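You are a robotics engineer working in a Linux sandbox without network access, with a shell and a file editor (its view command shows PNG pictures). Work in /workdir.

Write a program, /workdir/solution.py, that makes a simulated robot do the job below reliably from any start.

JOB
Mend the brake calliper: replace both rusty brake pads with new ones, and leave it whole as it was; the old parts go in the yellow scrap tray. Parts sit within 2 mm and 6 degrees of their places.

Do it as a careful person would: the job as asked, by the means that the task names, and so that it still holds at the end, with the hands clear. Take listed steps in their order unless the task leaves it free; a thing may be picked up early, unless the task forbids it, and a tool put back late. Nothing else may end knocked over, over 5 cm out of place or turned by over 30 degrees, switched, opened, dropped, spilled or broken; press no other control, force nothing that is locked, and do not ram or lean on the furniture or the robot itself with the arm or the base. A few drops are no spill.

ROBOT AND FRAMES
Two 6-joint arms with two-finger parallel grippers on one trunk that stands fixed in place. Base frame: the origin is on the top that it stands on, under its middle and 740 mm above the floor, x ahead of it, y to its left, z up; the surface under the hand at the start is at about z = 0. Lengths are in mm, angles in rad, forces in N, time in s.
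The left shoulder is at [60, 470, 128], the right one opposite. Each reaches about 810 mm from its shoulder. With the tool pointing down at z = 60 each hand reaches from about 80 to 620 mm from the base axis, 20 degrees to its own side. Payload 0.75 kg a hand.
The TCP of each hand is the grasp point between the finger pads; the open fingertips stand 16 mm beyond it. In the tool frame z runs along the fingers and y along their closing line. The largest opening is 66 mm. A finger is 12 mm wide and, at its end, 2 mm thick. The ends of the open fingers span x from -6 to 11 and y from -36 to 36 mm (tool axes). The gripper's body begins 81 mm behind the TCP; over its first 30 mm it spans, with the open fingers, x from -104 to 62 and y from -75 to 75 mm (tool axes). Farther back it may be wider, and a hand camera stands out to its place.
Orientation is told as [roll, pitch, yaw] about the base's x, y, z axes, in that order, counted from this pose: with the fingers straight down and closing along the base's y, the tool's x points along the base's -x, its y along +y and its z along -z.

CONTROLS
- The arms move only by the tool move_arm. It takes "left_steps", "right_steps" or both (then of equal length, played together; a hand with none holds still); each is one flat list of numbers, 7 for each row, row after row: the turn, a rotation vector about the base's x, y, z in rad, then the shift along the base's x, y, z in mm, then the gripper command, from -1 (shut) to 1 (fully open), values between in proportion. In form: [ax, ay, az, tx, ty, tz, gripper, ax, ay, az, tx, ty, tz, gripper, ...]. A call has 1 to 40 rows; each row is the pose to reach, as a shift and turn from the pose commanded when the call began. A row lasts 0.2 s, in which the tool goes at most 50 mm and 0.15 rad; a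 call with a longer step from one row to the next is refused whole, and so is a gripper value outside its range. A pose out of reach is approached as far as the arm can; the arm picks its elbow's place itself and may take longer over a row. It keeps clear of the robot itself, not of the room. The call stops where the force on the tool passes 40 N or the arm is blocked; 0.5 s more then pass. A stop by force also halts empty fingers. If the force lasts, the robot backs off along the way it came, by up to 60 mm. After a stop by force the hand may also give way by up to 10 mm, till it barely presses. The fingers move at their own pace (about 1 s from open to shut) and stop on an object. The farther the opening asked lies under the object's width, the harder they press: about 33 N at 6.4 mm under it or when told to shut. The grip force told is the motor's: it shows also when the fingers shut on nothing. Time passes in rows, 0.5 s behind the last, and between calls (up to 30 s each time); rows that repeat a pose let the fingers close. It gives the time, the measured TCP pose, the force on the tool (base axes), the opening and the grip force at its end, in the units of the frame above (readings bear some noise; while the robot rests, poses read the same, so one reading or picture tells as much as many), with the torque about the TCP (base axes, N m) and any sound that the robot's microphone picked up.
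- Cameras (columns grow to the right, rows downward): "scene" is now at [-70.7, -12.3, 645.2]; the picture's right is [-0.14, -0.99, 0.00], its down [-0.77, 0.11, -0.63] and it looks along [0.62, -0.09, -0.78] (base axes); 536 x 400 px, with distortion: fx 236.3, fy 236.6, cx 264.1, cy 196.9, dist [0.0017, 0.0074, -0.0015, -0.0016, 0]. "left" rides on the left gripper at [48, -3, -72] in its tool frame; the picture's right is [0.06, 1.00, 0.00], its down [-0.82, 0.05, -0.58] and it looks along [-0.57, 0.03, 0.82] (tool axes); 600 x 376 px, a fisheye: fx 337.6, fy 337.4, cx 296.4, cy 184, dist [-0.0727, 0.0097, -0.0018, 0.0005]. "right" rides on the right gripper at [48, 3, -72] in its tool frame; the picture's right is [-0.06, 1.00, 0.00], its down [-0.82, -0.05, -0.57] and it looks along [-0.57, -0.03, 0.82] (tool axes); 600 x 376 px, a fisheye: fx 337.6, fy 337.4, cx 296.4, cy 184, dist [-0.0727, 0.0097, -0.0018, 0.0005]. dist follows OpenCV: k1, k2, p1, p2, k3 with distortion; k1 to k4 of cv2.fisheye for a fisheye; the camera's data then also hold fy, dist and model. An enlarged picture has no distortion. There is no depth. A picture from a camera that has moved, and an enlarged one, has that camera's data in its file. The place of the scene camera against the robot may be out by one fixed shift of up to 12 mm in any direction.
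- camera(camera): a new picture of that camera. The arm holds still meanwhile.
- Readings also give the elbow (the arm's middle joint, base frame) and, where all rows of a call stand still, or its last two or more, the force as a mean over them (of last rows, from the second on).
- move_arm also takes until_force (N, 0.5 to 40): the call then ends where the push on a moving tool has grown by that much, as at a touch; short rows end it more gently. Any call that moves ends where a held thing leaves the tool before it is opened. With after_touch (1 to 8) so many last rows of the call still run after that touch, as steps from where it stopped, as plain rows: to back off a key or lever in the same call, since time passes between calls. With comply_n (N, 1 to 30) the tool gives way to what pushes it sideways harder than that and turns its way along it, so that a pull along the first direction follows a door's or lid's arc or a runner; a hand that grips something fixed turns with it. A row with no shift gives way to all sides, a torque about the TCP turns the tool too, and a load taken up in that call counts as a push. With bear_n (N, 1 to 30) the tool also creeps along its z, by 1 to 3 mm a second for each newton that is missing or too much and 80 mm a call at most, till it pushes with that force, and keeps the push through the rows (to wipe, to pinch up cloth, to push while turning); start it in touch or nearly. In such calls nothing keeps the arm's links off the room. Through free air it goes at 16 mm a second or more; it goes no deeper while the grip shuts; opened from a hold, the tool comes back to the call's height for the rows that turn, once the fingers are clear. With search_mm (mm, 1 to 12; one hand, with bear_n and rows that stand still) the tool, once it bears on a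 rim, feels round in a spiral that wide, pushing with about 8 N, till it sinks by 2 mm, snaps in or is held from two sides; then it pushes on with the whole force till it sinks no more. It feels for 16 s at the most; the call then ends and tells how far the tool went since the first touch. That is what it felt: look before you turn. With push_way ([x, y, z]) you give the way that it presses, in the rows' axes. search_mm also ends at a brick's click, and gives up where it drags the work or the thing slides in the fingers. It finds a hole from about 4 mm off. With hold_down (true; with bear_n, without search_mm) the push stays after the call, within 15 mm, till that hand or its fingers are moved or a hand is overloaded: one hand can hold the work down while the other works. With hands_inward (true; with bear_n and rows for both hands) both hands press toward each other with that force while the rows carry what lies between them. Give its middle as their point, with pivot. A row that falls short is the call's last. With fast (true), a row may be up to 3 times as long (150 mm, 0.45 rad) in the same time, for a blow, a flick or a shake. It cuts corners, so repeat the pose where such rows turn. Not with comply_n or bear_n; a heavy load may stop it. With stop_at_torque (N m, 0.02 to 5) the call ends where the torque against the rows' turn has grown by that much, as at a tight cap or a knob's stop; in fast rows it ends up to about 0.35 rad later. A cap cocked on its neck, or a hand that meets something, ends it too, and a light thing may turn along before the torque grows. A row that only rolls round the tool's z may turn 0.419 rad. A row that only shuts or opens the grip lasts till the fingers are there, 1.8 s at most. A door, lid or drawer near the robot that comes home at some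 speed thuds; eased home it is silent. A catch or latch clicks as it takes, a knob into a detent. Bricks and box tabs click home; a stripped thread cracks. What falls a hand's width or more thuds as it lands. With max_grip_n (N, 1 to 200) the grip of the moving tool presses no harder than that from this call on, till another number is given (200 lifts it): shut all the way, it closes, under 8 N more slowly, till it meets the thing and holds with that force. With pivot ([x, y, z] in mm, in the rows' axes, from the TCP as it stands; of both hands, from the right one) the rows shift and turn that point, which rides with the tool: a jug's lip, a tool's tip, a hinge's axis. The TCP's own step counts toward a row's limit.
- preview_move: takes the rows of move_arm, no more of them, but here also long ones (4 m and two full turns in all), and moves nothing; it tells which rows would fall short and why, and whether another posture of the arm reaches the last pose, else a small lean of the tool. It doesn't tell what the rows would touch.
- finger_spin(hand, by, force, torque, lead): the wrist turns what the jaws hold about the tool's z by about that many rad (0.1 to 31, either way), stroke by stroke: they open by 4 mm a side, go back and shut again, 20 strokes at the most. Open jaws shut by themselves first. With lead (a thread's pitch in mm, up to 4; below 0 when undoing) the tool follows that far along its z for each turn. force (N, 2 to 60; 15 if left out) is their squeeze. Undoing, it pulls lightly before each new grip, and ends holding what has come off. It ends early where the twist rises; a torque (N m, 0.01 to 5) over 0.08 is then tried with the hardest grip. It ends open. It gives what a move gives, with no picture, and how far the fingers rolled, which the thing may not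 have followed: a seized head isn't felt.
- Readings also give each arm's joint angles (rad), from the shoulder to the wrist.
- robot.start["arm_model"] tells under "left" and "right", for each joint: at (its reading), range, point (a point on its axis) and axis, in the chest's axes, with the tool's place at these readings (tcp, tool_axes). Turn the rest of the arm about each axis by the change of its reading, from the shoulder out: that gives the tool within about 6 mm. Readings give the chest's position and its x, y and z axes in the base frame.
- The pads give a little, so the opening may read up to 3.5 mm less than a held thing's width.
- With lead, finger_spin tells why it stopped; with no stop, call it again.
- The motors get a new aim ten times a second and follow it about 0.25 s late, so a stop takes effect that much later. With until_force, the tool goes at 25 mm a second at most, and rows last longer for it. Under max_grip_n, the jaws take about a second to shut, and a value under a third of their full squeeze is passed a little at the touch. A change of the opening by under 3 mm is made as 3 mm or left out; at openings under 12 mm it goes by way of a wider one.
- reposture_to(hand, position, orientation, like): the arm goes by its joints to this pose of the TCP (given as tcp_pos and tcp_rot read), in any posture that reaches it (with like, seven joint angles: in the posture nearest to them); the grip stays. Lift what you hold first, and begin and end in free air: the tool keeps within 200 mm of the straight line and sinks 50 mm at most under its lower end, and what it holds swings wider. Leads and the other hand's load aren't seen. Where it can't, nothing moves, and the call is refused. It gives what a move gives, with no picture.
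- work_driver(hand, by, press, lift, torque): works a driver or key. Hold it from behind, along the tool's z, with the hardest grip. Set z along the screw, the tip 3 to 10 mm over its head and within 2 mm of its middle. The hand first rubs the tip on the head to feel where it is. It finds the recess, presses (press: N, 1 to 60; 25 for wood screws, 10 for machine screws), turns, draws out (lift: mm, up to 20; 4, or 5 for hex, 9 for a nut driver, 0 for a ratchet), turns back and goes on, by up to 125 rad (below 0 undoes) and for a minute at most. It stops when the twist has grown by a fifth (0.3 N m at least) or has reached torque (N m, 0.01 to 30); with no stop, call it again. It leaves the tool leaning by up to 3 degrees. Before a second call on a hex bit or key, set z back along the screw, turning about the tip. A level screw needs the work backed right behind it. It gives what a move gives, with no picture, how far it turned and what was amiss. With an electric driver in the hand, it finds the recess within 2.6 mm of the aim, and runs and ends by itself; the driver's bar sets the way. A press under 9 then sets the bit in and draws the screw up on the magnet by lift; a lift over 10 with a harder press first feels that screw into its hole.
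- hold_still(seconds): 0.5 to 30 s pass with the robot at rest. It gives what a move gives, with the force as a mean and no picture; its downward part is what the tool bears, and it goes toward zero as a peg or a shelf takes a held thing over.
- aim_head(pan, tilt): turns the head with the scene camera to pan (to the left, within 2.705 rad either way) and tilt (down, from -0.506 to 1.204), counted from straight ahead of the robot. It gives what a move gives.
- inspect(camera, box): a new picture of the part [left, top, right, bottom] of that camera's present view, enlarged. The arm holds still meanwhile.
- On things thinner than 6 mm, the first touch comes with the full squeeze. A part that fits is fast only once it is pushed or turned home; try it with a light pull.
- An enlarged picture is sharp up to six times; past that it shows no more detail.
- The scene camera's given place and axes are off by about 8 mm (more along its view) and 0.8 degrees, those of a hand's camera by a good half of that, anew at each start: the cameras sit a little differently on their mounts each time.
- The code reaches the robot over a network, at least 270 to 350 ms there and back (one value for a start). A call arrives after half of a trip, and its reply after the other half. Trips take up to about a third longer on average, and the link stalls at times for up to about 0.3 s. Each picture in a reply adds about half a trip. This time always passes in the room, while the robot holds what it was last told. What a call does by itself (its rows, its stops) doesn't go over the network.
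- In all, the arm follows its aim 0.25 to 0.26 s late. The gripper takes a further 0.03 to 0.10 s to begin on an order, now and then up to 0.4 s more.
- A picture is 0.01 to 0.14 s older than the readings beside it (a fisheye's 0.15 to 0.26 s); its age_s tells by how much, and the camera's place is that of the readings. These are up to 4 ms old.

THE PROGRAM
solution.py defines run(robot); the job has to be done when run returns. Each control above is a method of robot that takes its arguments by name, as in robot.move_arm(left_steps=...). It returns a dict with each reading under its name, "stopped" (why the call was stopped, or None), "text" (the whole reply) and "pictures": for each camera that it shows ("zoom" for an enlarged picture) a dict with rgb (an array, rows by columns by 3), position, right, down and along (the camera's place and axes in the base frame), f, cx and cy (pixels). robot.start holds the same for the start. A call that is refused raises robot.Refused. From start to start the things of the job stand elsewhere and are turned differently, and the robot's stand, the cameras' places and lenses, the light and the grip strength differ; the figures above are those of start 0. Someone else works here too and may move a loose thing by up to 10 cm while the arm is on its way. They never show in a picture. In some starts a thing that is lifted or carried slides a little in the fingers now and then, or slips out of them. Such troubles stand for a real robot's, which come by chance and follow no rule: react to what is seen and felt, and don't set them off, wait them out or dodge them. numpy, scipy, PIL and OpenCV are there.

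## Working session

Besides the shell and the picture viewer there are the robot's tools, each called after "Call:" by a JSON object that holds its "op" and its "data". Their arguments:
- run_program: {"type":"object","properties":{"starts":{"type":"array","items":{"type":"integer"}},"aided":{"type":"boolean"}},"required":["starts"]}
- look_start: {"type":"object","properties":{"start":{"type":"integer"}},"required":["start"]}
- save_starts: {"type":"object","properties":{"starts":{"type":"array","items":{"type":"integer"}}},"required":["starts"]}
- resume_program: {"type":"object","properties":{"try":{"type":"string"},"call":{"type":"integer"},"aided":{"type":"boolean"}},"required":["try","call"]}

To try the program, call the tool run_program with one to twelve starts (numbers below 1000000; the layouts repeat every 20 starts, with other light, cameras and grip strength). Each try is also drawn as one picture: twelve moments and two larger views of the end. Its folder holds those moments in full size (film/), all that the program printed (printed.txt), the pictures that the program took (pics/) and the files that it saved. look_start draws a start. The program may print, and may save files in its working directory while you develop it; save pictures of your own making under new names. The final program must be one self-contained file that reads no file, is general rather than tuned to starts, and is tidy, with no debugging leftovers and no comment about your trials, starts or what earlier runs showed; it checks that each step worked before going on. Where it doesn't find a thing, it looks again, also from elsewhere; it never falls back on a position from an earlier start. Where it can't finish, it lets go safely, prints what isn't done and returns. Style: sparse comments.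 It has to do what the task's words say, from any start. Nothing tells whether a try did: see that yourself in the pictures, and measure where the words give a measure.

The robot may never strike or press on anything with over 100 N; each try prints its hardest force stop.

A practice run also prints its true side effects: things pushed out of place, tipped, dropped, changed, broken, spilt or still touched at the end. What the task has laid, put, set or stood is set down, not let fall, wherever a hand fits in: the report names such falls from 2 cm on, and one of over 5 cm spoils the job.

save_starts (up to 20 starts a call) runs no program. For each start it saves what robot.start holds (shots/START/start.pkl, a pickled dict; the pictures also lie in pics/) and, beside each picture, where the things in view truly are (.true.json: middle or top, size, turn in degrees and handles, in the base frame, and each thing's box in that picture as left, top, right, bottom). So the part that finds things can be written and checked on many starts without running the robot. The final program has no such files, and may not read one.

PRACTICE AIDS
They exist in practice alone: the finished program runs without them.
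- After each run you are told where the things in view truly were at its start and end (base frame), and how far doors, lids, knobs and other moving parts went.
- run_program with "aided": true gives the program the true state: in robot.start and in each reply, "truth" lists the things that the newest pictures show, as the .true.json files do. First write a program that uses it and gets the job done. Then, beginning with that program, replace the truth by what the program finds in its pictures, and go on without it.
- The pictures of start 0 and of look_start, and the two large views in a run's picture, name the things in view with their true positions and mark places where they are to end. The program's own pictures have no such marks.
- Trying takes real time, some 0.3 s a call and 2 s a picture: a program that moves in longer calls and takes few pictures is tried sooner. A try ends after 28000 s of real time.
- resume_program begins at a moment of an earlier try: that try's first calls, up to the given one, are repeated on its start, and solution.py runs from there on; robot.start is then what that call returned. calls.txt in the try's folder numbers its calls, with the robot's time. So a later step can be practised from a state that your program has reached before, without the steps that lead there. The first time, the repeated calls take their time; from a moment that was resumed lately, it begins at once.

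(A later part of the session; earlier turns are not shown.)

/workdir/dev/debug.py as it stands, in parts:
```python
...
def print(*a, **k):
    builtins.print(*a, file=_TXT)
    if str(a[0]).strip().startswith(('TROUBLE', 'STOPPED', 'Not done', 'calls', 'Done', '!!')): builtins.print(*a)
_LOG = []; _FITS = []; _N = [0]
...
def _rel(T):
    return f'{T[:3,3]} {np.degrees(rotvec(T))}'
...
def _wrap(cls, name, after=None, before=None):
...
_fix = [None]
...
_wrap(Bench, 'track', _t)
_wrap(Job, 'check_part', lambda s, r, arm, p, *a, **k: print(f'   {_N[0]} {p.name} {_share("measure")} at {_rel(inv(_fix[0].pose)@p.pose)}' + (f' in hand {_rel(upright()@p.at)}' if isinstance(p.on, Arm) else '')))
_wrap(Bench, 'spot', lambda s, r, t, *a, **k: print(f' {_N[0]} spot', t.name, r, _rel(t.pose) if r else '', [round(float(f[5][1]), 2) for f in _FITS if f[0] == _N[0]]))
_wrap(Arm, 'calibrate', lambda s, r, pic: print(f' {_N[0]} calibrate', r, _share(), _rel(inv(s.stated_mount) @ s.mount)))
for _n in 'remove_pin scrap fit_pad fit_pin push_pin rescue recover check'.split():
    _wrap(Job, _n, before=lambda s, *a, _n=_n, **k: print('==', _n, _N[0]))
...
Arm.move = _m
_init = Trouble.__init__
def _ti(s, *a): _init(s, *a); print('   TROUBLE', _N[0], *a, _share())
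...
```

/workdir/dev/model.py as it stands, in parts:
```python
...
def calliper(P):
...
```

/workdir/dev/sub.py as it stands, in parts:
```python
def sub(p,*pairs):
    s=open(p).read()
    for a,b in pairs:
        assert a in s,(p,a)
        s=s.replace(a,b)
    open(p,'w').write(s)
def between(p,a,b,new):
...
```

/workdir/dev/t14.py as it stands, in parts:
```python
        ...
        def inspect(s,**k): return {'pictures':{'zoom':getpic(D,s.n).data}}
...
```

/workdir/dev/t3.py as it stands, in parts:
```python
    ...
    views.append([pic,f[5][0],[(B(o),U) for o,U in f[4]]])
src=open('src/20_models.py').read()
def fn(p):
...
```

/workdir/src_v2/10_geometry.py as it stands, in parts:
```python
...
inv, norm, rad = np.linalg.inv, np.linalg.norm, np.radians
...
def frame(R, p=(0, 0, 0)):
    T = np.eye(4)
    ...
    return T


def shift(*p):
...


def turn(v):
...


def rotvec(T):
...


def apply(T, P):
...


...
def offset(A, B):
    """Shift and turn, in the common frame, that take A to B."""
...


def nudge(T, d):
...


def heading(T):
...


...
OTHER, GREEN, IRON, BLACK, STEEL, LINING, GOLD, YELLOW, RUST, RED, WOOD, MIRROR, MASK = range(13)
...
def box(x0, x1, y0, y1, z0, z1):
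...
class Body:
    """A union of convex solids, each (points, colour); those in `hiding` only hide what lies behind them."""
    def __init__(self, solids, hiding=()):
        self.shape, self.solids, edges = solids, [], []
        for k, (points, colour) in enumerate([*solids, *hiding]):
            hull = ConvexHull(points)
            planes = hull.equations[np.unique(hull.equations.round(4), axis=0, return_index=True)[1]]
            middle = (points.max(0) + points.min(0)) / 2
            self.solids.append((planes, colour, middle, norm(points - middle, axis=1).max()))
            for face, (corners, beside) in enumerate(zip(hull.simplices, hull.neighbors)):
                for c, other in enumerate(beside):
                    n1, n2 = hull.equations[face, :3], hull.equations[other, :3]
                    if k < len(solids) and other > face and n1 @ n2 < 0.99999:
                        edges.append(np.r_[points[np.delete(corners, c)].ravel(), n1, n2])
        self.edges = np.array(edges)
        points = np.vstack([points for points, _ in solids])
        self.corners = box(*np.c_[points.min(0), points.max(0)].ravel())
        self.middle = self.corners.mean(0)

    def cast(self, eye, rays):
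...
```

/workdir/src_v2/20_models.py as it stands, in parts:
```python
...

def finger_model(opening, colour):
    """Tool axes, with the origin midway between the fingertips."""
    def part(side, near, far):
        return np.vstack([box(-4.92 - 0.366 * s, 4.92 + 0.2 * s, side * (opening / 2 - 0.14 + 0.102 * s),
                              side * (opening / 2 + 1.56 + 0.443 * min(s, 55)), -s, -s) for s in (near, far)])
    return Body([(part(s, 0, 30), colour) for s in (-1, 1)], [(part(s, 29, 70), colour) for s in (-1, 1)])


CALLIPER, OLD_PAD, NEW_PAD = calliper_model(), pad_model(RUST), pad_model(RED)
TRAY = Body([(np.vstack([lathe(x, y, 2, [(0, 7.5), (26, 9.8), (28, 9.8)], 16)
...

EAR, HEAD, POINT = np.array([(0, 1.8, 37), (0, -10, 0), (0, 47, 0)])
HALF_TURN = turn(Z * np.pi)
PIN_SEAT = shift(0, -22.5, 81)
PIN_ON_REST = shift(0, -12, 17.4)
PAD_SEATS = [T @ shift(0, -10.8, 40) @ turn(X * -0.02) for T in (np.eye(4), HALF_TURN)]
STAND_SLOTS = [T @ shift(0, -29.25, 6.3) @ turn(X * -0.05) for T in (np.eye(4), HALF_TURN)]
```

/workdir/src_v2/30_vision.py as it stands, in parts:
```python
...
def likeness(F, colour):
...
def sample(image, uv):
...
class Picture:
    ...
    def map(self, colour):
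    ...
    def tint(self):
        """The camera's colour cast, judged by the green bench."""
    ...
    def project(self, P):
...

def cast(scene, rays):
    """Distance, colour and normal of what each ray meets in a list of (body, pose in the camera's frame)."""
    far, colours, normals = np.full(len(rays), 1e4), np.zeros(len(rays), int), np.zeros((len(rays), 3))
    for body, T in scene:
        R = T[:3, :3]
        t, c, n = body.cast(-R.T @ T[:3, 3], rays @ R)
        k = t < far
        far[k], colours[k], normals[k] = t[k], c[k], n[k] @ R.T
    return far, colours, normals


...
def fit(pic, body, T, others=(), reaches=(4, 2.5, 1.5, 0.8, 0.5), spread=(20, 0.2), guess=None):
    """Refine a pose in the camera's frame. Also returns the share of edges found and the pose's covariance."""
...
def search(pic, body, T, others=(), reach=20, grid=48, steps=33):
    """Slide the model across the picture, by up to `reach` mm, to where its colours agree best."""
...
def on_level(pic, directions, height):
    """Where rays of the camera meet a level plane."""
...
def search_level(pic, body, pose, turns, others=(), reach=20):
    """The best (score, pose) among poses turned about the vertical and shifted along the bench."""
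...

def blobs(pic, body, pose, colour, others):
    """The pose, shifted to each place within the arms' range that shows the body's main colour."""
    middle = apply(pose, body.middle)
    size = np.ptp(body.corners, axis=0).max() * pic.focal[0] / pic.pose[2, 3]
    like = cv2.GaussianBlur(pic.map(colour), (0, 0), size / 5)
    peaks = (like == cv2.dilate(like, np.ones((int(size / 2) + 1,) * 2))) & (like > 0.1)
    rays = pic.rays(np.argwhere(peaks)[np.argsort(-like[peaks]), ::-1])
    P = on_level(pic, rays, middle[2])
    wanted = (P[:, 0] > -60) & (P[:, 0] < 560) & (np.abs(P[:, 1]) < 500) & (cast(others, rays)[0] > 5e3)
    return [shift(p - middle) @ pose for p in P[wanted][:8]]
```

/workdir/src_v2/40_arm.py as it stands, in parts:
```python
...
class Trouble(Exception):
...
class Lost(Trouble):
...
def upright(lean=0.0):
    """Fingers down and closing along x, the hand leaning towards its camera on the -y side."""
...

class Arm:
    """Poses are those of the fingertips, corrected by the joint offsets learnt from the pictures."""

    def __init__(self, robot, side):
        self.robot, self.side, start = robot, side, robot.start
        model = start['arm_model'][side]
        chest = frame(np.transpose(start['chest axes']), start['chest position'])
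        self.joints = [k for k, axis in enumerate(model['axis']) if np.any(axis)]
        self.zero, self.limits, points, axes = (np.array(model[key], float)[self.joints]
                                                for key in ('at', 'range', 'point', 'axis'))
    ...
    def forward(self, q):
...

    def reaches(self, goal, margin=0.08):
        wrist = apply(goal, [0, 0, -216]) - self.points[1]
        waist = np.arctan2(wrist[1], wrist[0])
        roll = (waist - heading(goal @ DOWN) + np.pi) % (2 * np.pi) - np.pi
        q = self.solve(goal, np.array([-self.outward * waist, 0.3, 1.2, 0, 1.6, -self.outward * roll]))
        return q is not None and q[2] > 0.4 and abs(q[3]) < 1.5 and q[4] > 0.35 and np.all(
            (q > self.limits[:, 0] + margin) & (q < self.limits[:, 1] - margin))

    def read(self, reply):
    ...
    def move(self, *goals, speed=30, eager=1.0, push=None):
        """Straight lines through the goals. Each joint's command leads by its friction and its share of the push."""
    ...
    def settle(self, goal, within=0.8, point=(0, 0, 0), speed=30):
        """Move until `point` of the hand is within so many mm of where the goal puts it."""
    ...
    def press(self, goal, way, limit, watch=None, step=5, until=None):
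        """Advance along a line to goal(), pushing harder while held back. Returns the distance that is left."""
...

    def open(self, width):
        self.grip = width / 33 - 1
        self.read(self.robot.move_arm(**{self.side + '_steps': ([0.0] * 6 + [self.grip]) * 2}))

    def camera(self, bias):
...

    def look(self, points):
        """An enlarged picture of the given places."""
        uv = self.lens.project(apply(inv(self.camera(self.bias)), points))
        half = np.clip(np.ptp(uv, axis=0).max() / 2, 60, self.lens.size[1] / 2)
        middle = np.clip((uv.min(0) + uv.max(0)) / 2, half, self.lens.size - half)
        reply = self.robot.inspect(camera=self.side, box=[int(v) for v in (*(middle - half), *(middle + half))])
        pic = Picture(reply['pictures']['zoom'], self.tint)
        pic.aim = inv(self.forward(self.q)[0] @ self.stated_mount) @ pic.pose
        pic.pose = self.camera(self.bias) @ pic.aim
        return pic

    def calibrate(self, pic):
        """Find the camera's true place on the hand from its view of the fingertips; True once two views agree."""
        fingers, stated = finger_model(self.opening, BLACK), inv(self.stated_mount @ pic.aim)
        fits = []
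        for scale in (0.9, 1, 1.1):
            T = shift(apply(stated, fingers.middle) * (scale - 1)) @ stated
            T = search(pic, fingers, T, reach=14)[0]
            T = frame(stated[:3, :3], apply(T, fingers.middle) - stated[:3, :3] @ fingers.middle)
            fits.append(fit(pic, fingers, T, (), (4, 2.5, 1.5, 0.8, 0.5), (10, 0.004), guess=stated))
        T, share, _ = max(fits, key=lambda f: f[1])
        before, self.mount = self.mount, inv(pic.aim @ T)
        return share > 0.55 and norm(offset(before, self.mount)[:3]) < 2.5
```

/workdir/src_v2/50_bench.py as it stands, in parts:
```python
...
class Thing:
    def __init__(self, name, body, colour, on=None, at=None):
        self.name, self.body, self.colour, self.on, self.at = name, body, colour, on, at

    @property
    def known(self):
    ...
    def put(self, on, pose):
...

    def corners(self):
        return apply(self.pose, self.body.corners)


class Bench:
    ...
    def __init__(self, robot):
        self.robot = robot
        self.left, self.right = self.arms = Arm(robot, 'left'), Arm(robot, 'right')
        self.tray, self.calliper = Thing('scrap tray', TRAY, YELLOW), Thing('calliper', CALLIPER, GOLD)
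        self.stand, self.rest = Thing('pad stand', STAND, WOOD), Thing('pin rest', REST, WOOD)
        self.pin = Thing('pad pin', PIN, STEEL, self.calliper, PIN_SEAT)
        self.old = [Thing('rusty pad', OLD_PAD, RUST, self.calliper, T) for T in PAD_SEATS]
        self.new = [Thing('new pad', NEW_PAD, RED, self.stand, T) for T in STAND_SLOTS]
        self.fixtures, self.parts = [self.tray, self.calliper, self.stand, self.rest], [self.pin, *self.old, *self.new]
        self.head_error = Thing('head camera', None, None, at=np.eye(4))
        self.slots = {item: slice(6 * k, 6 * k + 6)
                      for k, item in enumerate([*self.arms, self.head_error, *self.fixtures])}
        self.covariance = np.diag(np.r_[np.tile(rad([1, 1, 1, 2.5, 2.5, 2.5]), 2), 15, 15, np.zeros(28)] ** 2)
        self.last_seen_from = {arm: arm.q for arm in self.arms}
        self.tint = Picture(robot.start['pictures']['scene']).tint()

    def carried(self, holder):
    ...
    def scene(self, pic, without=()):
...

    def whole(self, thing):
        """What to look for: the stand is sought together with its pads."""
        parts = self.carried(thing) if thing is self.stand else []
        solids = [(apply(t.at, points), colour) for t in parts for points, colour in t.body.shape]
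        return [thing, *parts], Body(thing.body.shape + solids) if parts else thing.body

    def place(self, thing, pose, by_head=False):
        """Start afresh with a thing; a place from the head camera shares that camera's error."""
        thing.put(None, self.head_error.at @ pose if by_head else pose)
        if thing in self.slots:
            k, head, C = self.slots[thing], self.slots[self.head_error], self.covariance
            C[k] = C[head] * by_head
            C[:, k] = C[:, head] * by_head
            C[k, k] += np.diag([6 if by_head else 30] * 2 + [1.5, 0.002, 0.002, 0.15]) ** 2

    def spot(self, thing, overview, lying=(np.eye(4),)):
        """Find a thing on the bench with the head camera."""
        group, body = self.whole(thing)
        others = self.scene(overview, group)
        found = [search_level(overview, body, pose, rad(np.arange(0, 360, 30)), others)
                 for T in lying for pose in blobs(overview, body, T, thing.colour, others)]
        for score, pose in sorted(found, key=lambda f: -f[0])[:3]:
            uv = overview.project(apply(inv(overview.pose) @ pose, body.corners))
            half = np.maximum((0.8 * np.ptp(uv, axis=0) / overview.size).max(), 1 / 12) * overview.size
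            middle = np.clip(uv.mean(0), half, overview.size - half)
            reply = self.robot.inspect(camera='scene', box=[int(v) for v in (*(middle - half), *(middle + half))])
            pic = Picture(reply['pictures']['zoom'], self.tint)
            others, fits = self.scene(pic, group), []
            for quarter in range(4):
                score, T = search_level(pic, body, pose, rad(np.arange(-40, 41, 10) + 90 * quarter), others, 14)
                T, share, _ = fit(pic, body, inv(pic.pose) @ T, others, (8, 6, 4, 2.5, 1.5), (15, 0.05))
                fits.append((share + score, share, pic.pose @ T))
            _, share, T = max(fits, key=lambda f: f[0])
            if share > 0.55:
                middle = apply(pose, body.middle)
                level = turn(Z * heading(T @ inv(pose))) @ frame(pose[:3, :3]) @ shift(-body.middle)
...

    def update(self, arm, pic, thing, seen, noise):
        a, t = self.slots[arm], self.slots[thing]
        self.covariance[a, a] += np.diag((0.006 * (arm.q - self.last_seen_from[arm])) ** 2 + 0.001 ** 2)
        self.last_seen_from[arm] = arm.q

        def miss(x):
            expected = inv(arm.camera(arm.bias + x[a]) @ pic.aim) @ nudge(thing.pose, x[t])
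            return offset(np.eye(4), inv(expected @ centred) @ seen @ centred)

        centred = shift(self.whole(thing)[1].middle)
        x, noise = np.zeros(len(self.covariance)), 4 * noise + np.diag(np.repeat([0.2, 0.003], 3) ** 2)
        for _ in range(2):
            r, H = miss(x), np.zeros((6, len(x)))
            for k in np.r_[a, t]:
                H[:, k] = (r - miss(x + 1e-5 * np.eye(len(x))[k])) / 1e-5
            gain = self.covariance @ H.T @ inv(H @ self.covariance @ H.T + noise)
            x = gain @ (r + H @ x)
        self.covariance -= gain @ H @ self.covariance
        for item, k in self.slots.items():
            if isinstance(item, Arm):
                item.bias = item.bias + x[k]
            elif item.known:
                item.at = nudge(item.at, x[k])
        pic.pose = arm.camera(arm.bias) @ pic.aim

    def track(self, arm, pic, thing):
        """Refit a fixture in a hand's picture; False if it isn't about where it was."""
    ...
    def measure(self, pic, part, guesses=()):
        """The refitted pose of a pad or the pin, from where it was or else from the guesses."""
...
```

```bash
cd /workdir && cat > /tmp/ed.py <<'E'
import sys; sys.path.insert(0,'dev')
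from sub import *
sub('src/10_geometry.py',
("""        points = np.vstack([points for points, _ in solids])
        self.corners = box(*np.c_[points.min(0), points.max(0)].ravel())
        self.middle = self.corners.mean(0)
""","""        self.points = np.vstack([points for points, _ in solids])
        self.corners = box(*np.c_[self.points.min(0), self.points.max(0)].ravel())
        self.middle = self.corners.mean(0)

    def gap(self, other, T):
        \"\"\"About how far the edges of another body, at T in this one's frame, keep off this one.\"\"\"
        P = apply(T, np.linspace(other.edges[:, :3], other.edges[:, 3:6], 12).reshape(-1, 3))
        return min((P @ planes[:, :3].T + planes[:, 3]).max(1).min() for planes, *_ in self.solids)
"""))
between('src/20_models.py','def finger_model','CALLIPER, OLD_PAD','''def fingers(opening, near, far, colour):
    """Tool axes, with the origin midway between the fingertips."""
    return [(np.vstack([box(-4.92 - 0.366 * s, 4.92 + 0.2 * s, side * (opening / 2 - 0.14 + 0.102 * s),
                            side * (opening / 2 + 1.56 + 0.443 * min(s, 55)), -s, -s) for s in (near, far)]), colour)
            for side in (-1, 1)]


def finger_model(opening, colour):
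    return Body(fingers(opening, 0, 30, colour), fingers(opening, 29, 70, colour))


HAND = Body(fingers(32, 0, 30, BLACK) + fingers(32, 29, 70, BLACK)
            + [(box(-108, 60, -75, 75, -130, -97), BLACK), (box(20, 72, -24, 24, -130, -78), BLACK)])
BENCH = Body([(box(-200, 700, -700, 700, -100, 0), GREEN)])
''')
sub('src/20_models.py',
("EAR, HEAD, POINT = np.array([(0, 1.8, 37), (0, -10, 0), (0, 47, 0)])","EAR, HEAD, POINT = np.array([(0, 1.8, 41), (0, -10, 0), (0, 47, 0)])"))
sub('src/30_vision.py',
("""def cast(scene, rays):""",'''def shoot(robot, camera, lens, tint, points):
    """A camera's whole view, or an enlarged picture of points given in its frame."""
    if points is None:
        return Picture(robot.camera(camera=camera)['pictures'][camera], tint)
    uv = lens.project(points)
    half = np.clip(np.ptp(uv, axis=0).max() / 2, 0.17 * lens.focal[0], lens.size[1] / 2)
    middle = np.clip((uv.min(0) + uv.max(0)) / 2, half, lens.size - half)
    reply = robot.inspect(camera=camera, box=[int(v) for v in (*(middle - half), *(middle + half))])
    return Picture(reply['pictures']['zoom'], tint)


def cast(scene, rays):'''),
("""    return [shift(p - middle) @ pose for p in P[wanted][:8]]
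""",'''    return [shift(p - middle) @ pose for p in P[wanted][:8]]


def traces(pic, colour, scene, grid=150):
    """Places on the scene where the picture shows a colour that the scene doesn't explain, the clearest first."""
    uv = np.stack(np.meshgrid(*np.linspace((0, 0), pic.size - 1, grid).T), -1)
    rays = pic.rays(uv.reshape(-1, 2))
    far, colours, _ = cast(scene, rays)
    odd = np.minimum(2 * sample(pic.map(colour), uv), 1) * (colours != MASK).reshape(grid, grid)
    explained = cv2.dilate((colours == colour).reshape(grid, grid).astype(np.uint8), np.ones((3, 3)))
    odd = odd * (1 - explained) * (1 - np.sqrt(likeness(sample(pic.features, uv), colours.reshape(grid, grid))))
    cell = np.median(far) / pic.focal[0] * pic.size[0] / grid
    odd = cv2.GaussianBlur(odd, (0, 0), 8 / cell) - cv2.GaussianBlur(odd, (0, 0), 30 / cell)
    peaks = np.flatnonzero((odd == cv2.dilate(odd, np.ones((int(50 / cell) + 1,) * 2))) & (odd > 0.03))
    peaks = peaks[np.argsort(-odd.ravel()[peaks])]
    return apply(pic.pose, rays[peaks] * (far[peaks, None] - 8))
'''))
sub('src/40_arm.py',
('''class Arm:
''','''class Head:
    """The head camera; `at` is the error of its place, as learnt from the hands' pictures."""

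    def __init__(self, robot):
        self.robot, self.lens, self.at = robot, Picture(robot.start['pictures']['scene']), np.eye(4)
        self.tint = self.lens.tint()

    def look(self, points=None):
        points = points if points is None else apply(inv(self.at @ self.lens.pose), points)
        pic = shoot(self.robot, 'scene', self.lens, self.tint, points)
        pic.pose = self.at @ pic.pose
        return pic


class Arm:
'''),
('''    def reaches(self, goal, margin=0.08):
''','''    def posture(self, goal, margin=0.08):
        """Joint angles for a pose, or None if it is out of easy reach."""
'''),
('''        return q is not None and q[2] > 0.4 and abs(q[3]) < 1.5 and q[4] > 0.35 and np.all(
            (q > self.limits[:, 0] + margin) & (q < self.limits[:, 1] - margin))
''','''        if q is None or q[2] < 0.4 or abs(q[3]) > 1.5 or q[4] < 0.35:
            return None
        return q if np.all((q > self.limits[:, 0] + margin) & (q < self.limits[:, 1] - margin)) else None

    def reaches(self, goal):
        """True if the pose can be reached, with some lean to spare either way."""
        return all(self.posture(goal @ turn(Y * error)) is not None for error in (-0.07, 0.07))
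'''),
('''    def open(self, width):
        self.grip = width / 33 - 1
        self.read(self.robot.move_arm(**{self.side + '_steps': ([0.0] * 6 + [self.grip]) * 2}))
''','''    def open(self, width, **options):
        self.grip = min(width / 33 - 1, 1)
        self.read(self.robot.move_arm(**{self.side + '_steps': ([0.0] * 6 + [self.grip]) * 2}, **options))
'''),
("fingers, stated = finger_model","tips, stated = finger_model"),
("apply(stated, fingers.middle)","apply(stated, tips.middle)"),("search(pic, fingers,","search(pic, tips,"),
("apply(T, fingers.middle) - stated[:3, :3] @ fingers.middle","apply(T, tips.middle) - stated[:3, :3] @ tips.middle"),
("fit(pic, fingers,","fit(pic, tips,"))
between('src/40_arm.py','    def look(self, points):\n        """An enl','        pic.aim = inv(','''    def look(self, points=None):
        points = points if points is None else apply(inv(self.camera(self.bias)), points)
        pic = shoot(self.robot, self.side, self.lens, self.tint, points)
''')
sub('src/50_bench.py',
("""        self.name, self.body, self.colour, self.on, self.at = name, body, colour, on, at
""","""        self.name, self.body, self.colour, self.on, self.at = name, body, colour, on, at
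        self.last = None
"""),
("""    def corners(self):
        return apply(self.pose, self.body.corners)
""","""    def lose(self):
        self.last, self.on, self.at = self.pose, None, None

    def corners(self):
        return apply(self.pose, self.body.corners)
"""),
("""        self.robot = robot
        self.left,""","""        self.robot, self.head = robot, Head(robot)
        self.left,"""),
("""        self.head_error = Thing('head camera', None, None, at=np.eye(4))
        self.slots = {item: slice(6 * k, 6 * k + 6)
                      for k, item in enumerate([*self.arms, self.head_error, *self.fixtures])}
""","""        self.slots = {item: slice(6 * k, 6 * k + 6) for k, item in enumerate([*self.arms, self.head, *self.fixtures])}
"""),
("        self.tint = Picture(robot.start['pictures']['scene']).tint()\n",""),
("            elif item.known:\n","            elif item.at is not None:\n"),
("""    def whole(self, thing):""",'''    def room(self, hand, without=()):
        """How far a hand at this pose keeps off the bench and the things on it."""
        bodies = [(t.body, t.pose) for t in self.fixtures + self.parts if t.known and t not in without]
        return min(min(body.gap(HAND, inv(T) @ hand), HAND.gap(body, inv(hand) @ T))
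                   for body, T in [(BENCH, np.eye(4)), *bodies])

    def whole(self, thing):'''))
between('src/50_bench.py','    def place(self','    def update(','''    def place(self, thing, pose, by_head=False):
        """Start afresh with a fixture; a place from the head camera shares that camera's error."""
        thing.put(None, pose)
        k, head, C = self.slots[thing], self.slots[self.head], self.covariance
        C[k] = C[head] * by_head
        C[:, k] = C[:, head] * by_head
        C[k, k] += np.diag([6 if by_head else 30] * 2 + [1.5, 0.002, 0.002, 0.15]) ** 2

    def spot(self, eye, thing):
        """Search a camera's view for a fixture."""
        (group, body), overview = self.whole(thing), eye.look()
        others = self.scene(overview, group)
        found = [search_level(overview, body, pose, rad(np.arange(0, 360, 30)), others)
                 for pose in blobs(overview, body, thing.colour, others)]
        for _, pose in sorted(found, key=lambda f: -f[0])[:3]:
            pic = eye.look(apply(pose, body.middle + 1.6 * (body.corners - body.middle)))
            others, fits = self.scene(pic, group), []
            for quarter in range(4):
                score, T = search_level(pic, body, pose, rad(np.arange(-40, 41, 10) + 90 * quarter), others, 14)
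                T, share, _ = fit(pic, body, inv(pic.pose) @ T, others, (8, 6, 4, 2.5, 1.5), (15, 0.05))
                fits.append((share + score, share, T))
            _, share, T = max(fits, key=lambda f: f[0])
            if share > 0.55:
                middle = on_level(pic, apply(T, body.middle), body.middle[2])
                self.place(thing, shift(middle) @ turn(Z * heading(pic.pose @ T)) @ shift(-body.middle), eye is self.head)
                return True
        return False

''')
between('src/30_vision.py','def blobs','def traces','''def blobs(pic, body, colour, others):
    """Poses that stand the body on each place within the arms' range that shows its main colour."""
    size = np.ptp(body.corners, axis=0).max() * pic.focal[0] / pic.pose[2, 3]
    like = cv2.GaussianBlur(pic.map(colour), (0, 0), size / 5)
    peaks = (like == cv2.dilate(like, np.ones((int(size / 2) + 1,) * 2))) & (like > 0.1)
    rays = pic.rays(np.argwhere(peaks)[np.argsort(-like[peaks]), ::-1])
    P = on_level(pic, rays, body.middle[2])
    wanted = (P[:, 0] > -60) & (P[:, 0] < 560) & (np.abs(P[:, 1]) < 500) & (cast(others, rays)[0] > 5e3)
    return [shift(p - body.middle) for p in P[wanted][:8]]


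''')
open('src/50_bench.py','w').write(open('src/50_bench.py').read()) if 0 else None
s=open('src/50_bench.py').read().rstrip()+'''

    def sight(self, pic, part, places):
        """The pose of a part that lies anyhow at one of the places, or None."""
        if part is self.pin:
            tilts = [turn(X * pitch) @ turn(Y * np.pi / 6) for pitch in (-0.1, -0.6, 0.5)]
        else:
            tilts = [turn(X * tilt) for tilt in rad([90, -90, 50, -50, 125, -125, 0])]
        attitudes = [turn(Z * yaw) @ T @ shift(-part.body.middle) for yaw in rad(np.arange(0, 360, 20)) for T in tilts]
        others, fits = self.scene(pic, [part, self.tray]), [(0, 0, None)]
        for place in places:
            found = [search(pic, part.body, inv(pic.pose) @ shift(place) @ T, others, 30, 32, 21) for T in attitudes]
            for T, _ in sorted(found, key=lambda f: -f[1])[:10]:
                T, share, _ = fit(pic, part.body, T, others, (8, 8, 6, 4, 3, 2, 1.2, 0.7, 0.5), (15, 0.3))
                fits.append((share + search(pic, part.body, T, others, 1, steps=3)[1], share, pic.pose @ T))
        _, share, pose = max(fits, key=lambda f: f[0])
        return pose if share > 0.5 else None


'''
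open('src/50_bench.py','w').write(s)
E
python3 /tmp/ed.py && cat > src/60_job.py <<'E'
# ---------------------------------------------------------------- the job

CLEAR, SINK = 140, 4


def raised(pose, height):
    return shift(Z * height) @ pose


def level(pose, point, axis, facing=None):
    """A level frame at a part's point, with that axis of the part; its y is turned to the side `facing`."""
    T = shift(apply(pose, point)) @ turn(Z * (np.arctan2(pose[1, axis], pose[0, axis]) - axis * np.pi / 2))
    return T if facing is None or T[:3, 1] @ facing > 0 else T @ HALF_TURN


def reachable(arm, places, holds):
    holds = [hold for hold in holds if all(arm.reaches(T @ hold) for T in places)]
    if not holds:
        raise Trouble(f'the work is out of the {arm.side} hand\'s reach')
    return holds


def leaning(*degrees):
    return [upright(lean) for lean in rad(degrees)]


def astray(pad, seat):
    """How far a pad is from a pose: in mm at its middle, and in rad."""
    error = offset(seat @ shift(pad.body.middle), pad.pose @ shift(pad.body.middle))
    return norm(error[:3]), norm(error[3:])


class Job(Bench):
    def station(self, arm, x, y, z):
        """A level frame that turns the arm's camera to its own side."""
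        return shift(x, y, z) @ turn(Z * np.pi * (arm is self.left))

    def park(self, arm, aside=0):
        self.fly(arm, self.station(arm, 230, (430 + aside) * arm.outward, 200) @ upright())

    def choose(self, arm):
        for other in self.arms:
            if other is not arm and other.pose[1, 3] * other.outward < 370:
                self.park(other)
        return arm

    def fly(self, arm, goal):
        here, q = arm.pose, arm.posture(goal)
        way = [raised(T, max(CLEAR - T[2, 3], 0)) for T in (here, goal)]
        if q is not None and abs(q[5] - arm.q[5]) > 2:
            # The wrist may have to roll the long way round.
            way.insert(1, frame(arm.forward((q + arm.q) / 2)[0][:3, :3], (way[0] + way[1])[:3, 3] / 2))
        far = norm(offset(here, goal)[:2]) > 25 or norm(offset(here, goal)[5]) > 0.5
        arm.move(*[T for T in way if far and not any(np.allclose(T, end) for end in (here, goal))], goal)

    # -- looking

    def hover(self, arm, place, distance):
        """Bring the hand's camera over a place; False if it can't get there."""
        T = self.station(arm, *place)
        views = [T @ hold @ shift(0.3 * distance, 0, -distance) for hold in leaning(0, 10, 20)]
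        view = next(filter(arm.reaches, views), None)
        if view is not None:
            arm.grip = arm.grip if self.carried(arm) else 1.0
            self.fly(self.choose(arm), view)
        return view is not None

    def viewpoints(self):
        yield self.head
        for arm in self.arms:
            self.park(arm)
        yield self.head
        for arm in self.arms:
            for y in (200, 0, 350):
                if self.hover(arm, (230, y * arm.outward, 0), 260):
                    yield arm

    def find(self, fixture):
        if not fixture.known and not any(self.spot(eye, fixture) for eye in self.viewpoints()):
            raise Trouble(f'the {fixture.name} was not found')

    def hiding_places(self, part):
        last = apply(part.last, part.body.middle) * [1, 1, 0]
        yield last
        for arm in self.arms:
            self.park(arm)
        pic = self.head.look(last + box(-200, 200, -200, 200, 0, 0))
        places = traces(pic, part.colour, [*self.scene(pic), (BENCH, inv(pic.pose))])
        yield from sorted(places[:8], key=lambda place: norm(place - last))[:4]
        yield from (last + 110 * way for way in (X, Y, -Y, -X))

    def locate(self, arm, part):
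        """Look for a part that is not where it was, with either hand; False if it isn't seen."""
        if part.known:
            return True
        for place in self.hiding_places(part):
            for eye in (arm, *(other for other in self.arms if other is not arm)):
                if self.hover(eye, place, 150) and self.make_out(eye, part, place):
                    return True
        return False

    def make_out(self, arm, part, place):
        pic = arm.look(place + box(-80, 80, -80, 80, 0, 60))
        for fixture in self.fixtures:
            if fixture.known and norm(fixture.pose[:2, 3] - place[:2]) < 90:
                self.track(arm, pic, fixture)
        slots = [(self.calliper, T) for T in PAD_SEATS] + [(self.stand, T) for T in STAND_SLOTS]
        if part is self.pin:
            part.put(self.calliper, part.last)
            pose = self.measure(pic, part, [self.calliper.pose @ PIN_SEAT]) if self.threaded() else None
            part.put(None, None)
        else:
            pose = None
        if pose is None:
            places = traces(pic, part.colour, [*self.scene(pic, [self.tray]), (BENCH, inv(pic.pose))])
            pose = self.sight(pic, part, places[:3])
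        if pose is None:
            return False
        part.put(None, pose)
        if part is self.pin and self.threaded():
            part.put(self.calliper, pose)
        elif part is self.pin:
            roll = np.arctan2(-pose[2, 0], pose[2, 2]) - np.pi / 6 * self.roll_side()
            part.put(None, pose @ turn(Y * -np.pi / 3 * np.round(roll * 3 / np.pi)))
        elif self.in_tray(part):
            part.put(self.tray, pose)
        else:
            near = [on for on, T in slots if on.known and np.all(np.less(astray(part, on.pose @ T), (6, 0.3)))]
            part.put(near[0] if near else None, pose)
        return True

    def check_part(self, arm, part, pic=None):
        guesses = []
        if part.on is arm:
            swings = (0.3, -0.3, 0.6, -0.6, 0.9, -0.9, 1.2, -1.2)
            guesses = [arm.pose @ T @ part.at for T in (shift(0, 0, -5), *(turn(Y * a) for a in swings))]
        elif part is self.pin:
            guesses = [part.pose @ turn(Y * np.pi / 6)]
        if pic is None or part is self.pin:
            pic = arm.look(part.corners())
        pose = self.measure(pic, part, guesses)
        if pose is None:
            raise Lost(part)
        if part is self.pin and self.threaded():
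            # Depth is poorly seen on the head alone, but the holes let the pin only slide and roll.
            eye, axis = pic.pose[:3, 3], part.pose[:3, 1]
            ways = np.c_[axis, eye - apply(pose, HEAD)]
            slid = np.linalg.lstsq(ways, eye - apply(part.pose, HEAD), rcond=None)[0][0]
            pose = part.pose @ shift(0, slid, 0) @ turn(Y * rotvec(inv(part.pose) @ pose)[1])
        part.put(part.on, pose)

    def observe(self, arm, fixture, *parts):
        pic = arm.look(np.vstack([t.corners() for t in (fixture, *parts) if t]))
        if fixture and not self.track(arm, pic, fixture):
            raise Lost(fixture)
        for part in parts:
            self.check_part(arm, part, pic)

    # -- handling

    def line_up(self, arm, goal, fixture, *parts, within=0.8, point=(0, 0, 0), speed=30):
        for _ in range(6):
            arm.settle(goal(), within, point, speed)
            self.observe(arm, fixture, *parts)
            if norm(apply(goal(), point) - apply(arm.pose, point)) < 1.5 * within:
                return
        raise Trouble(f'the {arm.side} hand could not be lined up')

    def hold_for(self, arm, part, handle, holds, *places):
        """The first hold that reaches the part and the other places; for a stray part, the one with most room."""
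        if part.on:
            return reachable(arm, [handle, raised(handle, 65), *places], holds)[0]
        holds = [turn(Z * yaw) @ hold for yaw in (0, -0.2, 0.2) for hold in holds + leaning(0, -10, -20)]
        return max(reachable(arm, [handle, raised(handle, 65), *places], holds),
                   key=lambda hold: min(self.room(raised(handle, SINK) @ hold, [part]), 0.5))

    def grasp(self, arm, part, goal):
        fixture, width = part.on, 12 if part is self.pin else 20
        arm.grip = (width + 13) / 33 - 1
        self.fly(arm, raised(goal(), 50))
        self.line_up(arm, lambda: raised(goal(), 50), fixture, part, within=6)
        self.line_up(arm, lambda: raised(goal(), 22), fixture, part, within=1.5, speed=10)
        self.line_up(arm, lambda: raised(goal(), 0 if fixture else 2 * SINK), fixture, part, speed=5)
        if not fixture:
            arm.press(goal, -Z, 3, step=3)
        pose = part.pose
        arm.open(0)
        if abs(arm.opening - width) > 3.5:
            raise Trouble(f'the {part.name} was not gripped')
        part.put(arm, pose)
        self.observe(arm, fixture, part)

    def release(self, arm, part, fixture, rise):
        pose = part.pose
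        arm.open(arm.opening + 12)
        part.put(fixture, pose)
        arm.move(raised(arm.pose, rise), speed=10)

    def lay(self, arm, part, fixture, spot):
        """Set the held part down on spot(), as flat as the hand's lean allows."""
        def goal(height, hold):
            hand, centre = spot() @ hold, spot()[:3, 3]
            P = apply(hand @ part.at, part.body.points)
            return shift(centre - np.r_[(P.min(0) + P.max(0))[:2] / 2, P[:, 2].min() - height]) @ hand
        holds = reachable(arm, [raised(spot(), height) for height in (10, 50)], leaning(10, 20, 30, 0, -10))
        hold = min(holds, key=lambda hold: apply(goal(0, hold) @ part.at, part.body.middle)[2])
        self.fly(arm, goal(70, hold))
        self.line_up(arm, lambda: goal(70, hold), fixture, part, within=8)
        self.line_up(arm, lambda: goal(15, hold), fixture, part, within=3, speed=15)
        arm.press(lambda: goal(0 if fixture else -10, hold), -Z, 2, step=4)
        self.release(arm, part, fixture, 50)

    # -- the pin

    def pin_out(self):
        return -(inv(self.calliper.pose @ PIN_SEAT) @ self.pin.pose)[1, 3]

    def threaded(self):
        T = inv(self.calliper.pose @ PIN_SEAT) @ self.pin.pose
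        x, y, z = apply(T, POINT)
        return y > 2 and np.hypot(x, z) < 6 and T[1, 1] > 0.9

    def pin_goal(self, out):
        return self.calliper.pose @ PIN_SEAT @ shift(0, -out, 0) @ inv(self.pin.at)

    def slide_pin(self, out, limit):
        way = self.calliper.pose[:3, 1] * np.sign(self.pin_out() - out)
        return self.right.press(lambda: self.pin_goal(out), way, limit, lambda: self.check_part(self.right, self.pin),
                                until='snap')

    def roll_side(self):
        """The way that the pin is let tip onto a flat: the hand has to lean the other way to put it back."""
        return 1 if self.calliper.pose[0, 3] > 220 else -1

    def remove_pin(self):
        arm, pin = self.choose(self.right), self.pin
        self.find(self.rest)
        if not self.locate(arm, pin):
            raise Trouble('the pad pin was not found')
        if pin.on is self.calliper:
            def head():
                return raised(level(self.calliper.pose @ PIN_SEAT, HEAD - Y * self.pin_out(), 1), -4.5)
            hold = self.hold_for(arm, pin, head(), leaning(10, 5, 15, 20, 25), self.rest.pose @ PIN_ON_REST)
            self.grasp(self.choose(arm), pin, lambda: head() @ hold)
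            if self.slide_pin(56, 34) > 4:
                raise Trouble('the pin does not come out')
            self.observe(arm, self.calliper, pin)
        if pin.on is not arm:
            return

        def goal(height):
            return raised(self.rest.pose @ PIN_ON_REST @ turn(Y * 0.1 * self.roll_side()) @ inv(pin.at), height)
        self.fly(self.choose(arm), shift(Y * 20) @ goal(70))
        self.observe(arm, self.rest, pin)
        self.line_up(arm, lambda: goal(30), self.rest, pin, within=4, speed=20)
        self.line_up(arm, lambda: goal(6), self.rest, pin, within=1.2, speed=6)
        arm.press(lambda: goal(0), -Z, 3, step=3)
        self.release(arm, pin, self.rest, 30)
        pin.at = pin.at @ shift(2.8 * self.roll_side(), 0, -0.7) @ turn(Y * (np.pi / 6 - 0.1) * self.roll_side())
        self.observe(arm, self.rest, pin)

    def fit_pin(self):
        arm, pin = self.right, self.pin
        self.find(self.calliper)
        if pin.on is self.rest:
            self.find(self.rest)
        if not self.locate(arm, pin):
            raise Trouble('the pad pin was not found')
        self.choose(arm)
        if pin.on in (self.rest, None):
            def head():
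                return raised(level(pin.pose, HEAD, 1), -3.2)
            seat = self.calliper.pose @ PIN_SEAT @ inv(pin.pose) @ head()
            hold = self.hold_for(arm, pin, head(), leaning(10, 5, 15, 20, 25), seat, raised(seat, 65))
            self.grasp(arm, pin, lambda: head() @ hold)
            arm.move(raised(arm.pose, 20), speed=8)
        if pin.on is arm:
            self.fly(arm, raised(self.pin_goal(64), 20))
            for out, within in ((60, 2), (51, 0.6)):
                self.line_up(arm, lambda: self.pin_goal(out), self.calliper, pin, within=within,
                             point=apply(pin.at, POINT), speed=8)
            if self.slide_pin(32, 8) > 2:
                raise Trouble('the pin does not enter its hole')
            self.observe(arm, self.calliper, pin)
            self.slide_pin(-2.5, 32)
            self.observe(arm, self.calliper, pin)
            self.release(arm, pin, self.calliper, 30)
            self.observe(arm, self.calliper, pin)
        if self.pin_out() > 1:
            self.push_pin()
        if self.pin_out() > 1.5:
            raise Trouble('the pin is not home')

    def push_pin(self):
        """Press on the pin's head with the side of the shut fingers."""
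        arm = self.right

        def behind(out):
            return self.calliper.pose @ PIN_SEAT @ shift(0, -22 - out, -4)
        hold = reachable(arm, [behind(0), raised(behind(0), 30)], leaning(20, 15, 25, 10))[0]
        arm.grip = -1.0
        self.fly(arm, raised(behind(self.pin_out() + 6), 25) @ hold)
        for up, within in ((25, 2), (0, 1)):
            self.line_up(arm, lambda: raised(behind(self.pin_out() + 6), up) @ hold, self.calliper, within=within)
        arm.press(lambda: behind(-4) @ hold, self.calliper.pose[:3, 1], 32)
        out = max(-(inv(behind(0)) @ arm.pose)[1, 3], 0)
        self.pin.at = shift(Y * (self.pin_out() - out)) @ self.pin.at
        arm.move(behind(out + 8) @ hold, speed=4)
        arm.grip = -0.2
        arm.move(raised(behind(out - 10), 30) @ hold, speed=10)
        self.observe(arm, self.calliper, self.pin)

    # -- the pads

    def in_tray(self, pad):
        return self.tray.known and np.all(np.abs(apply(inv(self.tray.pose), pad.corners())) < (68, 90, 65))

    def seated(self, pad, seat, within=2):
        return pad.known and np.all(np.less(astray(pad, self.calliper.pose @ seat), (within, rad(5))))

    def lift_pad(self, arm, pad, height, *places):
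        # The camera goes on the arm's own side of a standing pad, and at the ear's end of a lying one.
        facing = -arm.outward * Y - 2 * pad.pose[:3, 2]

        def ear():
            T = raised(level(pad.pose, EAR, 0, facing), -SINK)
            return T if pad.on else T @ turn(Y * -np.arcsin(pad.pose[2, 0] * np.sign(T[:3, 0] @ pad.pose[:3, 0])))
        hold = self.hold_for(arm, pad, ear(), leaning(10, 15, 20, 25, 30), *places)
        self.grasp(self.choose(arm), pad, lambda: ear() @ hold)
        top = raised(arm.pose, height)
        if arm.press(lambda: top, Z, 14, step=10) > 5:
            raise Trouble(f'the {pad.name} does not come out')

    def scrap(self, pad):
        arm, tray = self.left, self.tray
        self.find(tray)
        if not self.locate(arm, pad) or pad.on is tray:
            return
        if pad.on is not arm:
            fixture = pad.on
            self.lift_pad(arm, pad, 56)
            self.observe(arm, fixture, pad)
        y = 30 if self.carried(tray) else -30
        self.lay(self.choose(arm), pad, tray, lambda: level(tray.pose, (0, 0, 4), 0, -Y) @ shift(0, y, 0))
        pad.lose()
        if not self.make_out(arm, pad, tray.pose[:3, 3]) or pad.on is not tray:
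            raise Trouble('the rusty pad is not in the tray')

    def hang(self, arm, pad):
        """Let a pad that was picked up lying swing upright between the fingers."""
        for force in (4, 2, 1):
            arm.open(0, max_grip_n=force)
            self.robot.hold_still(seconds=1)
            self.check_part(arm, pad)
        arm.open(0, max_grip_n=200)

    def fit_pad(self, seat):
        arm, flip = self.right, seat @ inv(PAD_SEATS[0])
        if any(pad.on is self.calliper and self.seated(pad, seat) for pad in self.new):
            return
        self.find(self.stand)
        if not all(self.locate(arm, pad) for pad in self.new):
            raise Trouble('a new pad was not found')
        if not self.carried(arm):
            spare = [pad for pad in self.new if not any(self.seated(pad, T) for T in PAD_SEATS)]
            pad = max(spare, key=lambda pad: (pad.on is not self.stand, pad.pose[:3, 1] @ flip[:3, 1]))
            over = [raised(level(self.calliper.pose @ seat, EAR, 0, Y), 61)] if pad.on else []
            stray = pad.on is None
            self.lift_pad(arm, pad, 25 if pad.on is self.stand else 56, *over)
            if stray:
                self.hang(arm, pad)
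        pad, = self.carried(arm)

        def goal(y, z):
            return self.calliper.pose @ flip @ shift(0, y, z) @ inv(pad.at)
        self.fly(self.choose(arm), goal(-9, 100))
        for y, z, within in ((-9, 100, 2.5), (-10.5, 71, 0.8)):
            self.line_up(arm, lambda: goal(y, z), self.calliper, pad, within=within, point=pad.at[:3, 3], speed=6)
        arm.press(lambda: goal(-10.6, 38.5), -Z, 11)
        self.observe(arm, self.calliper, pad)
        if self.seated(pad, seat, 3):
            self.release(arm, pad, self.calliper, 30)
            self.observe(arm, self.calliper, pad)
        if pad.on is arm or not self.seated(pad, seat):
            raise Trouble('the new pad does not go into its seat')

    # -- the whole

    def recover(self, trouble):
        """Note what has been lost, and bring the hands up clear of the work."""
        for arm in self.arms:
            arm.read(self.robot.hold_still(seconds=1))
            for part in self.carried(arm):
                if arm.opening < (7 if part is self.pin else 16):
                    part.lose()
            if self.pin.on is arm and self.threaded() and (self.pin_out() < 24 or self.slide_pin(58, 12) > 6):
                self.release(arm, self.pin, self.calliper, 30)
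            if not self.carried(arm) and arm.grip < -0.9:
                arm.open(arm.opening + 12)
            if arm.pose[2, 3] < CLEAR:
                arm.move(raised(arm.pose, CLEAR - arm.pose[2, 3]), speed=8)
        thing = getattr(trouble, 'thing', None)
        if thing and thing.known and thing is not self.calliper and thing.on not in self.arms:
            thing.lose()

    def persist(self, step, *args):
        trouble = None
        for _ in range(6):
            try:
                if trouble:
                    self.recover(trouble)
                return step(*args)
            except (Trouble, self.robot.Refused) as error:
                trouble = error
        raise Trouble(trouble)

    def prepare(self):
        for arm in self.arms:
            arm.grip = 0.0
            for aside in (0, 50, -50):
                self.park(arm, aside)
                if arm.calibrate(arm.look(apply(arm.pose, box(-15, 15, -35, 35, -20, 10)))):
                    break
        for fixture in self.fixtures:
            self.find(fixture)

    def mend(self):
        self.persist(self.prepare)
        self.persist(self.remove_pin)
        for pad in self.old[::-1]:
            self.persist(self.scrap, pad)
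        for seat in PAD_SEATS[::-1]:
            self.persist(self.fit_pad, seat)
        self.persist(self.fit_pin)

    def withdraw(self):
        """Set down what is still held, on the freest spot beside the calliper, and park the hands."""
        for arm in self.arms:
            for part in self.carried(arm):
                taken = np.vstack([t.corners() for t in self.fixtures + self.parts if t.known and t is not part])
                places = self.calliper.pose[:3, 3] + [(x, y * arm.outward, 0) for x in (-90, -40, 10) for y in (115, 340)]
                place = max(places, key=lambda place: min(norm(taken[:, :2] - place[:2], axis=1).min(), 50))
                self.lay(self.choose(arm), part, None, lambda: self.station(arm, *place))
            self.park(arm)

    def undone(self):
        pads = all(any(pad.on is self.calliper and self.seated(pad, T) for pad in self.new) for T in PAD_SEATS)
        pin = pads and self.pin.on is self.calliper and self.pin_out() < 1.5
        return [text for text, done in (('rusty pads into the scrap tray', all(pad.on is self.tray for pad in self.old)),
                                        ('new pads into the calliper', pads), ('pin back home', pin)) if not done]


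def run(robot):
    job = Job(robot)
    for stage in (job.mend, lambda: job.persist(job.withdraw)):
        try:
            stage()
        except Trouble as trouble:
            print('Gave up:', trouble)
    print('Not done: ' + ', '.join(job.undone()) if job.undone() else 'Done.')
E
cat > /tmp/ed.py <<'E'
import sys; sys.path.insert(0,'dev')
from sub import *
sub('dev/debug.py',
("('TROUBLE', 'STOPPED', 'Not done',","('TROUBLE', 'STOPPED', 'Not done', 'Gave',"),
("lambda s, r, t, *a, **k: print(f' {_N[0]} spot'","lambda s, r, e, t, *a, **k: print(f' {_N[0]} spot'"),
("'remove_pin scrap fit_pad fit_pin push_pin rescue recover check'","'remove_pin scrap fit_pad fit_pin push_pin hang lay recover withdraw'"),
("_init = Trouble.__init__","""_wrap(Job, 'make_out', lambda s, r, arm, p, place: print(f' {_N[0]} make_out', arm.side, p.name, place, r, _rel(p.pose) if r else '', getattr(p.on, 'name', None), ' '.join(f'{f[5][1]:.2f}' for f in _FITS if f[0] == _N[0] and f[1] == 'sight')))
_wrap(Job, 'hold_for', lambda s, r, arm, p, h, *a: p.on is None and print('   hold', _rel(r @ inv(upright())), 'room', s.room(raised(h, SINK) @ r, [p])))
DROPS = dict(eval(open('/workdir/dev/drops.txt').read())) if 0 else _DROPS
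_fly = Job.fly; _flights = {}; _rng = []
def _f(s, arm, goal):
    if not _rng: _rng.append(np.random.default_rng(int(abs(sum(s.robot.start['left_tcp_pos'])) * 10) + _DROPS.get('seed', 0)))
    for p in s.carried(arm):
        n = _flights[p.name] = _flights.get(p.name, 0) + 1
        if n in _DROPS.get(p.name, ()):
            here = arm.pose; u = _rng[0].uniform(-0.15, 1.0)
            a, b = [raised(T, max(CLEAR - T[2, 3], 0)) for T in (here, goal)]
            arm.move(a, nudge(a, offset(a, b) * [1, 1, 1, 0, 0, 0] * max(u, 0)))
            arm.open(arm.opening + 8); arm.open(0)
            print('!! forced drop', p.name, _N[0], round(u, 2), arm.pose[:3, 3])
            raise Trouble('the held thing left the tool')
    _fly(s, arm, goal)
Job.fly = _f
_init = Trouble.__init__"""),
("DROPS = dict(eval(open('/workdir/dev/drops.txt').read())) if 0 else _DROPS\n",""),
("at {_rel(inv(_fix[0].pose)@p.pose)}","at {_rel(inv(_fix[0].pose)@p.pose) if p.on and _fix[0].known else _rel(p.pose)}"))
E
python3 /tmp/ed.py; cat > dev/build.py <<'E'
import glob,sys
s=''.join(open(f).read() for f in sorted(glob.glob('/workdir/src/*.py')))
if 'clean' not in sys.argv: s+=f"\n_DROPS = {sys.argv[1] if len(sys.argv)>1 else '{}'}\n"+open('/workdir/dev/debug.py').read()
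open('/workdir/solution.py','w').write(s)
compile(s,'solution.py','exec'); print(len(s.splitlines()),'lines')
E
python3 dev/build.py; python3 -c "exec(open('solution.py').read())"; python3 -m pyflakes solution.py 2>&1 | head
```

```text
1348 lines
python3.13: No module named pyflakes
```

Call:
{"op": "run_program", "data": {"starts": [57]}}

```text
start 57: the program ran to its end; ended at 164 s after 127 calls; force stops 0; side effects: none; picture: runs/015_start57/film.png
truly, at the start (base frame, mm): new brake pad middle [310.0, -196.0, 31.0], turned 114.0 degrees; new brake pad middle [329.0, -239.0, 31.0], turned -66.0 degrees; pad pin middle [295.0, 23.0, 81.0], turned -90.0 degrees; rusty brake pad middle [295.0, 36.0, 66.0], turned 90.0 degrees; rusty brake pad middle [295.0, 24.0, 66.0], turned -90.0 degrees; yellow scrap tray top [275.0, 250.0, 4.0], turned -90.0 degrees; pad stand middle [319.0, -218.0, 10.0], turned -66.0 degrees; pin rest middle [225.0, -156.0, 7.0], turned -90.0 degrees; leaflet middle [549.0, -134.0, 133.0], turned -95.0 degrees; scrap tray middle [275.0, 250.0, 14.0], turned -90.0 degrees; slide guide middle [373.0, -500.0, 9.0], turned 0.0 degrees; roller weight middle [304.0, -516.0, 16.0], turned -180.0 degrees; roller weight middle [246.0, -516.0, 16.0], turned 0.0 degrees; roller weight middle [304.0, -560.0, 16.0], turned -180.0 degrees; slide guide middle [373.0, -550.0, 9.0], turned 0.0 degrees; roller weight middle [246.0, -560.0, 16.0], turned 0.0 degrees
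truly, at the end (base frame, mm): new brake pad middle [310.0, -196.0, 31.0], turned 114.0 degrees; new brake pad middle [329.0, -239.0, 31.0], turned -66.0 degrees; pad pin middle [227.0, -153.0, 16.0], turned 178.0 degrees; rusty brake pad middle [275.0, 259.0, 8.0], turned -90.0 degrees; rusty brake pad middle [295.0, 24.0, 66.0], turned -90.0 degrees; yellow scrap tray top [275.0, 250.0, 4.0], turned -90.0 degrees; scrap tray middle [275.0, 250.0, 14.0], turned -90.0 degrees; roller weight middle [246.0, -516.0, 16.0], turned 0.0 degrees; roller weight middle [304.0, -516.0, 16.0], turned -180.0 degrees; roller weight middle [246.0, -560.0, 16.0], turned 0.0 degrees; roller weight middle [304.0, -560.0, 16.0], turned -180.0 degrees; roller board middle [275.0, -560.0, 4.0], turned -90.0 degrees; slide guide middle [373.0, -500.0, 9.0], turned 0.0 degrees; roller weight middle [246.0, -604.0, 16.0], turned 0.0 degrees; slide guide middle [373.0, -550.0, 9.0], turned 0.0 degrees; roller weight middle [304.0, -604.0, 16.0], turned -180.0 degrees
!! Traceback (most recent call last):
  File "solution.py", line 1339, in run
    try: _run(_R(robot))
         ~~~~^^^^^^^^^^^
  File "solution.py", line 1261, in run
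    stage()
    ~~~~~^^
  File "solution.py", line 1235, in mend
    self.persist(self.scrap, pad)
    ~~~~~~~~~~~~^^^^^^^^^^^^^^^^^
  File "solution.py", line 1216, in persist
    return step(*args)
  File "solution.py", line 1298, in g
    r = f(s, *a, **k)
  File "solution.py", line 1150, in scrap
    if not self.make_out(arm, pad, tray.pose[:3, 3]) or pad.on is not tray:
           ~~~~~~~~~~~~~^^^^^^^^^^^^^^^^^^^^^^^^^^^^
  File "solution.py", line 1298, in g
    r = f(s, *a, **k)
  File "solution.py", line 919, in make_out
    places = traces(pic, part.colour, [*self.scene(pic, [self.tray]), (BENCH, inv(pic.pose))])
  File "solution.py", line 438, in traces
    odd = odd * (1 - explained) * (1 - np.sqrt(likeness(sample(pic.features, uv), colours.reshape(grid, grid))))
                                               ~~~~~~~~^^^^^^^^^^^^^^^^^^^^^^^^^^^^^^^^^^^^^^^^^^^^^^^^^^^^^^^
  File "solution.py", line 211, in likeness
    c = COLOURS[colour]
        ~~~~~~~^^^^^^^^
IndexError: index 12 is out of bounds for axis 0 with size 12

calls 127 pictures 50
```

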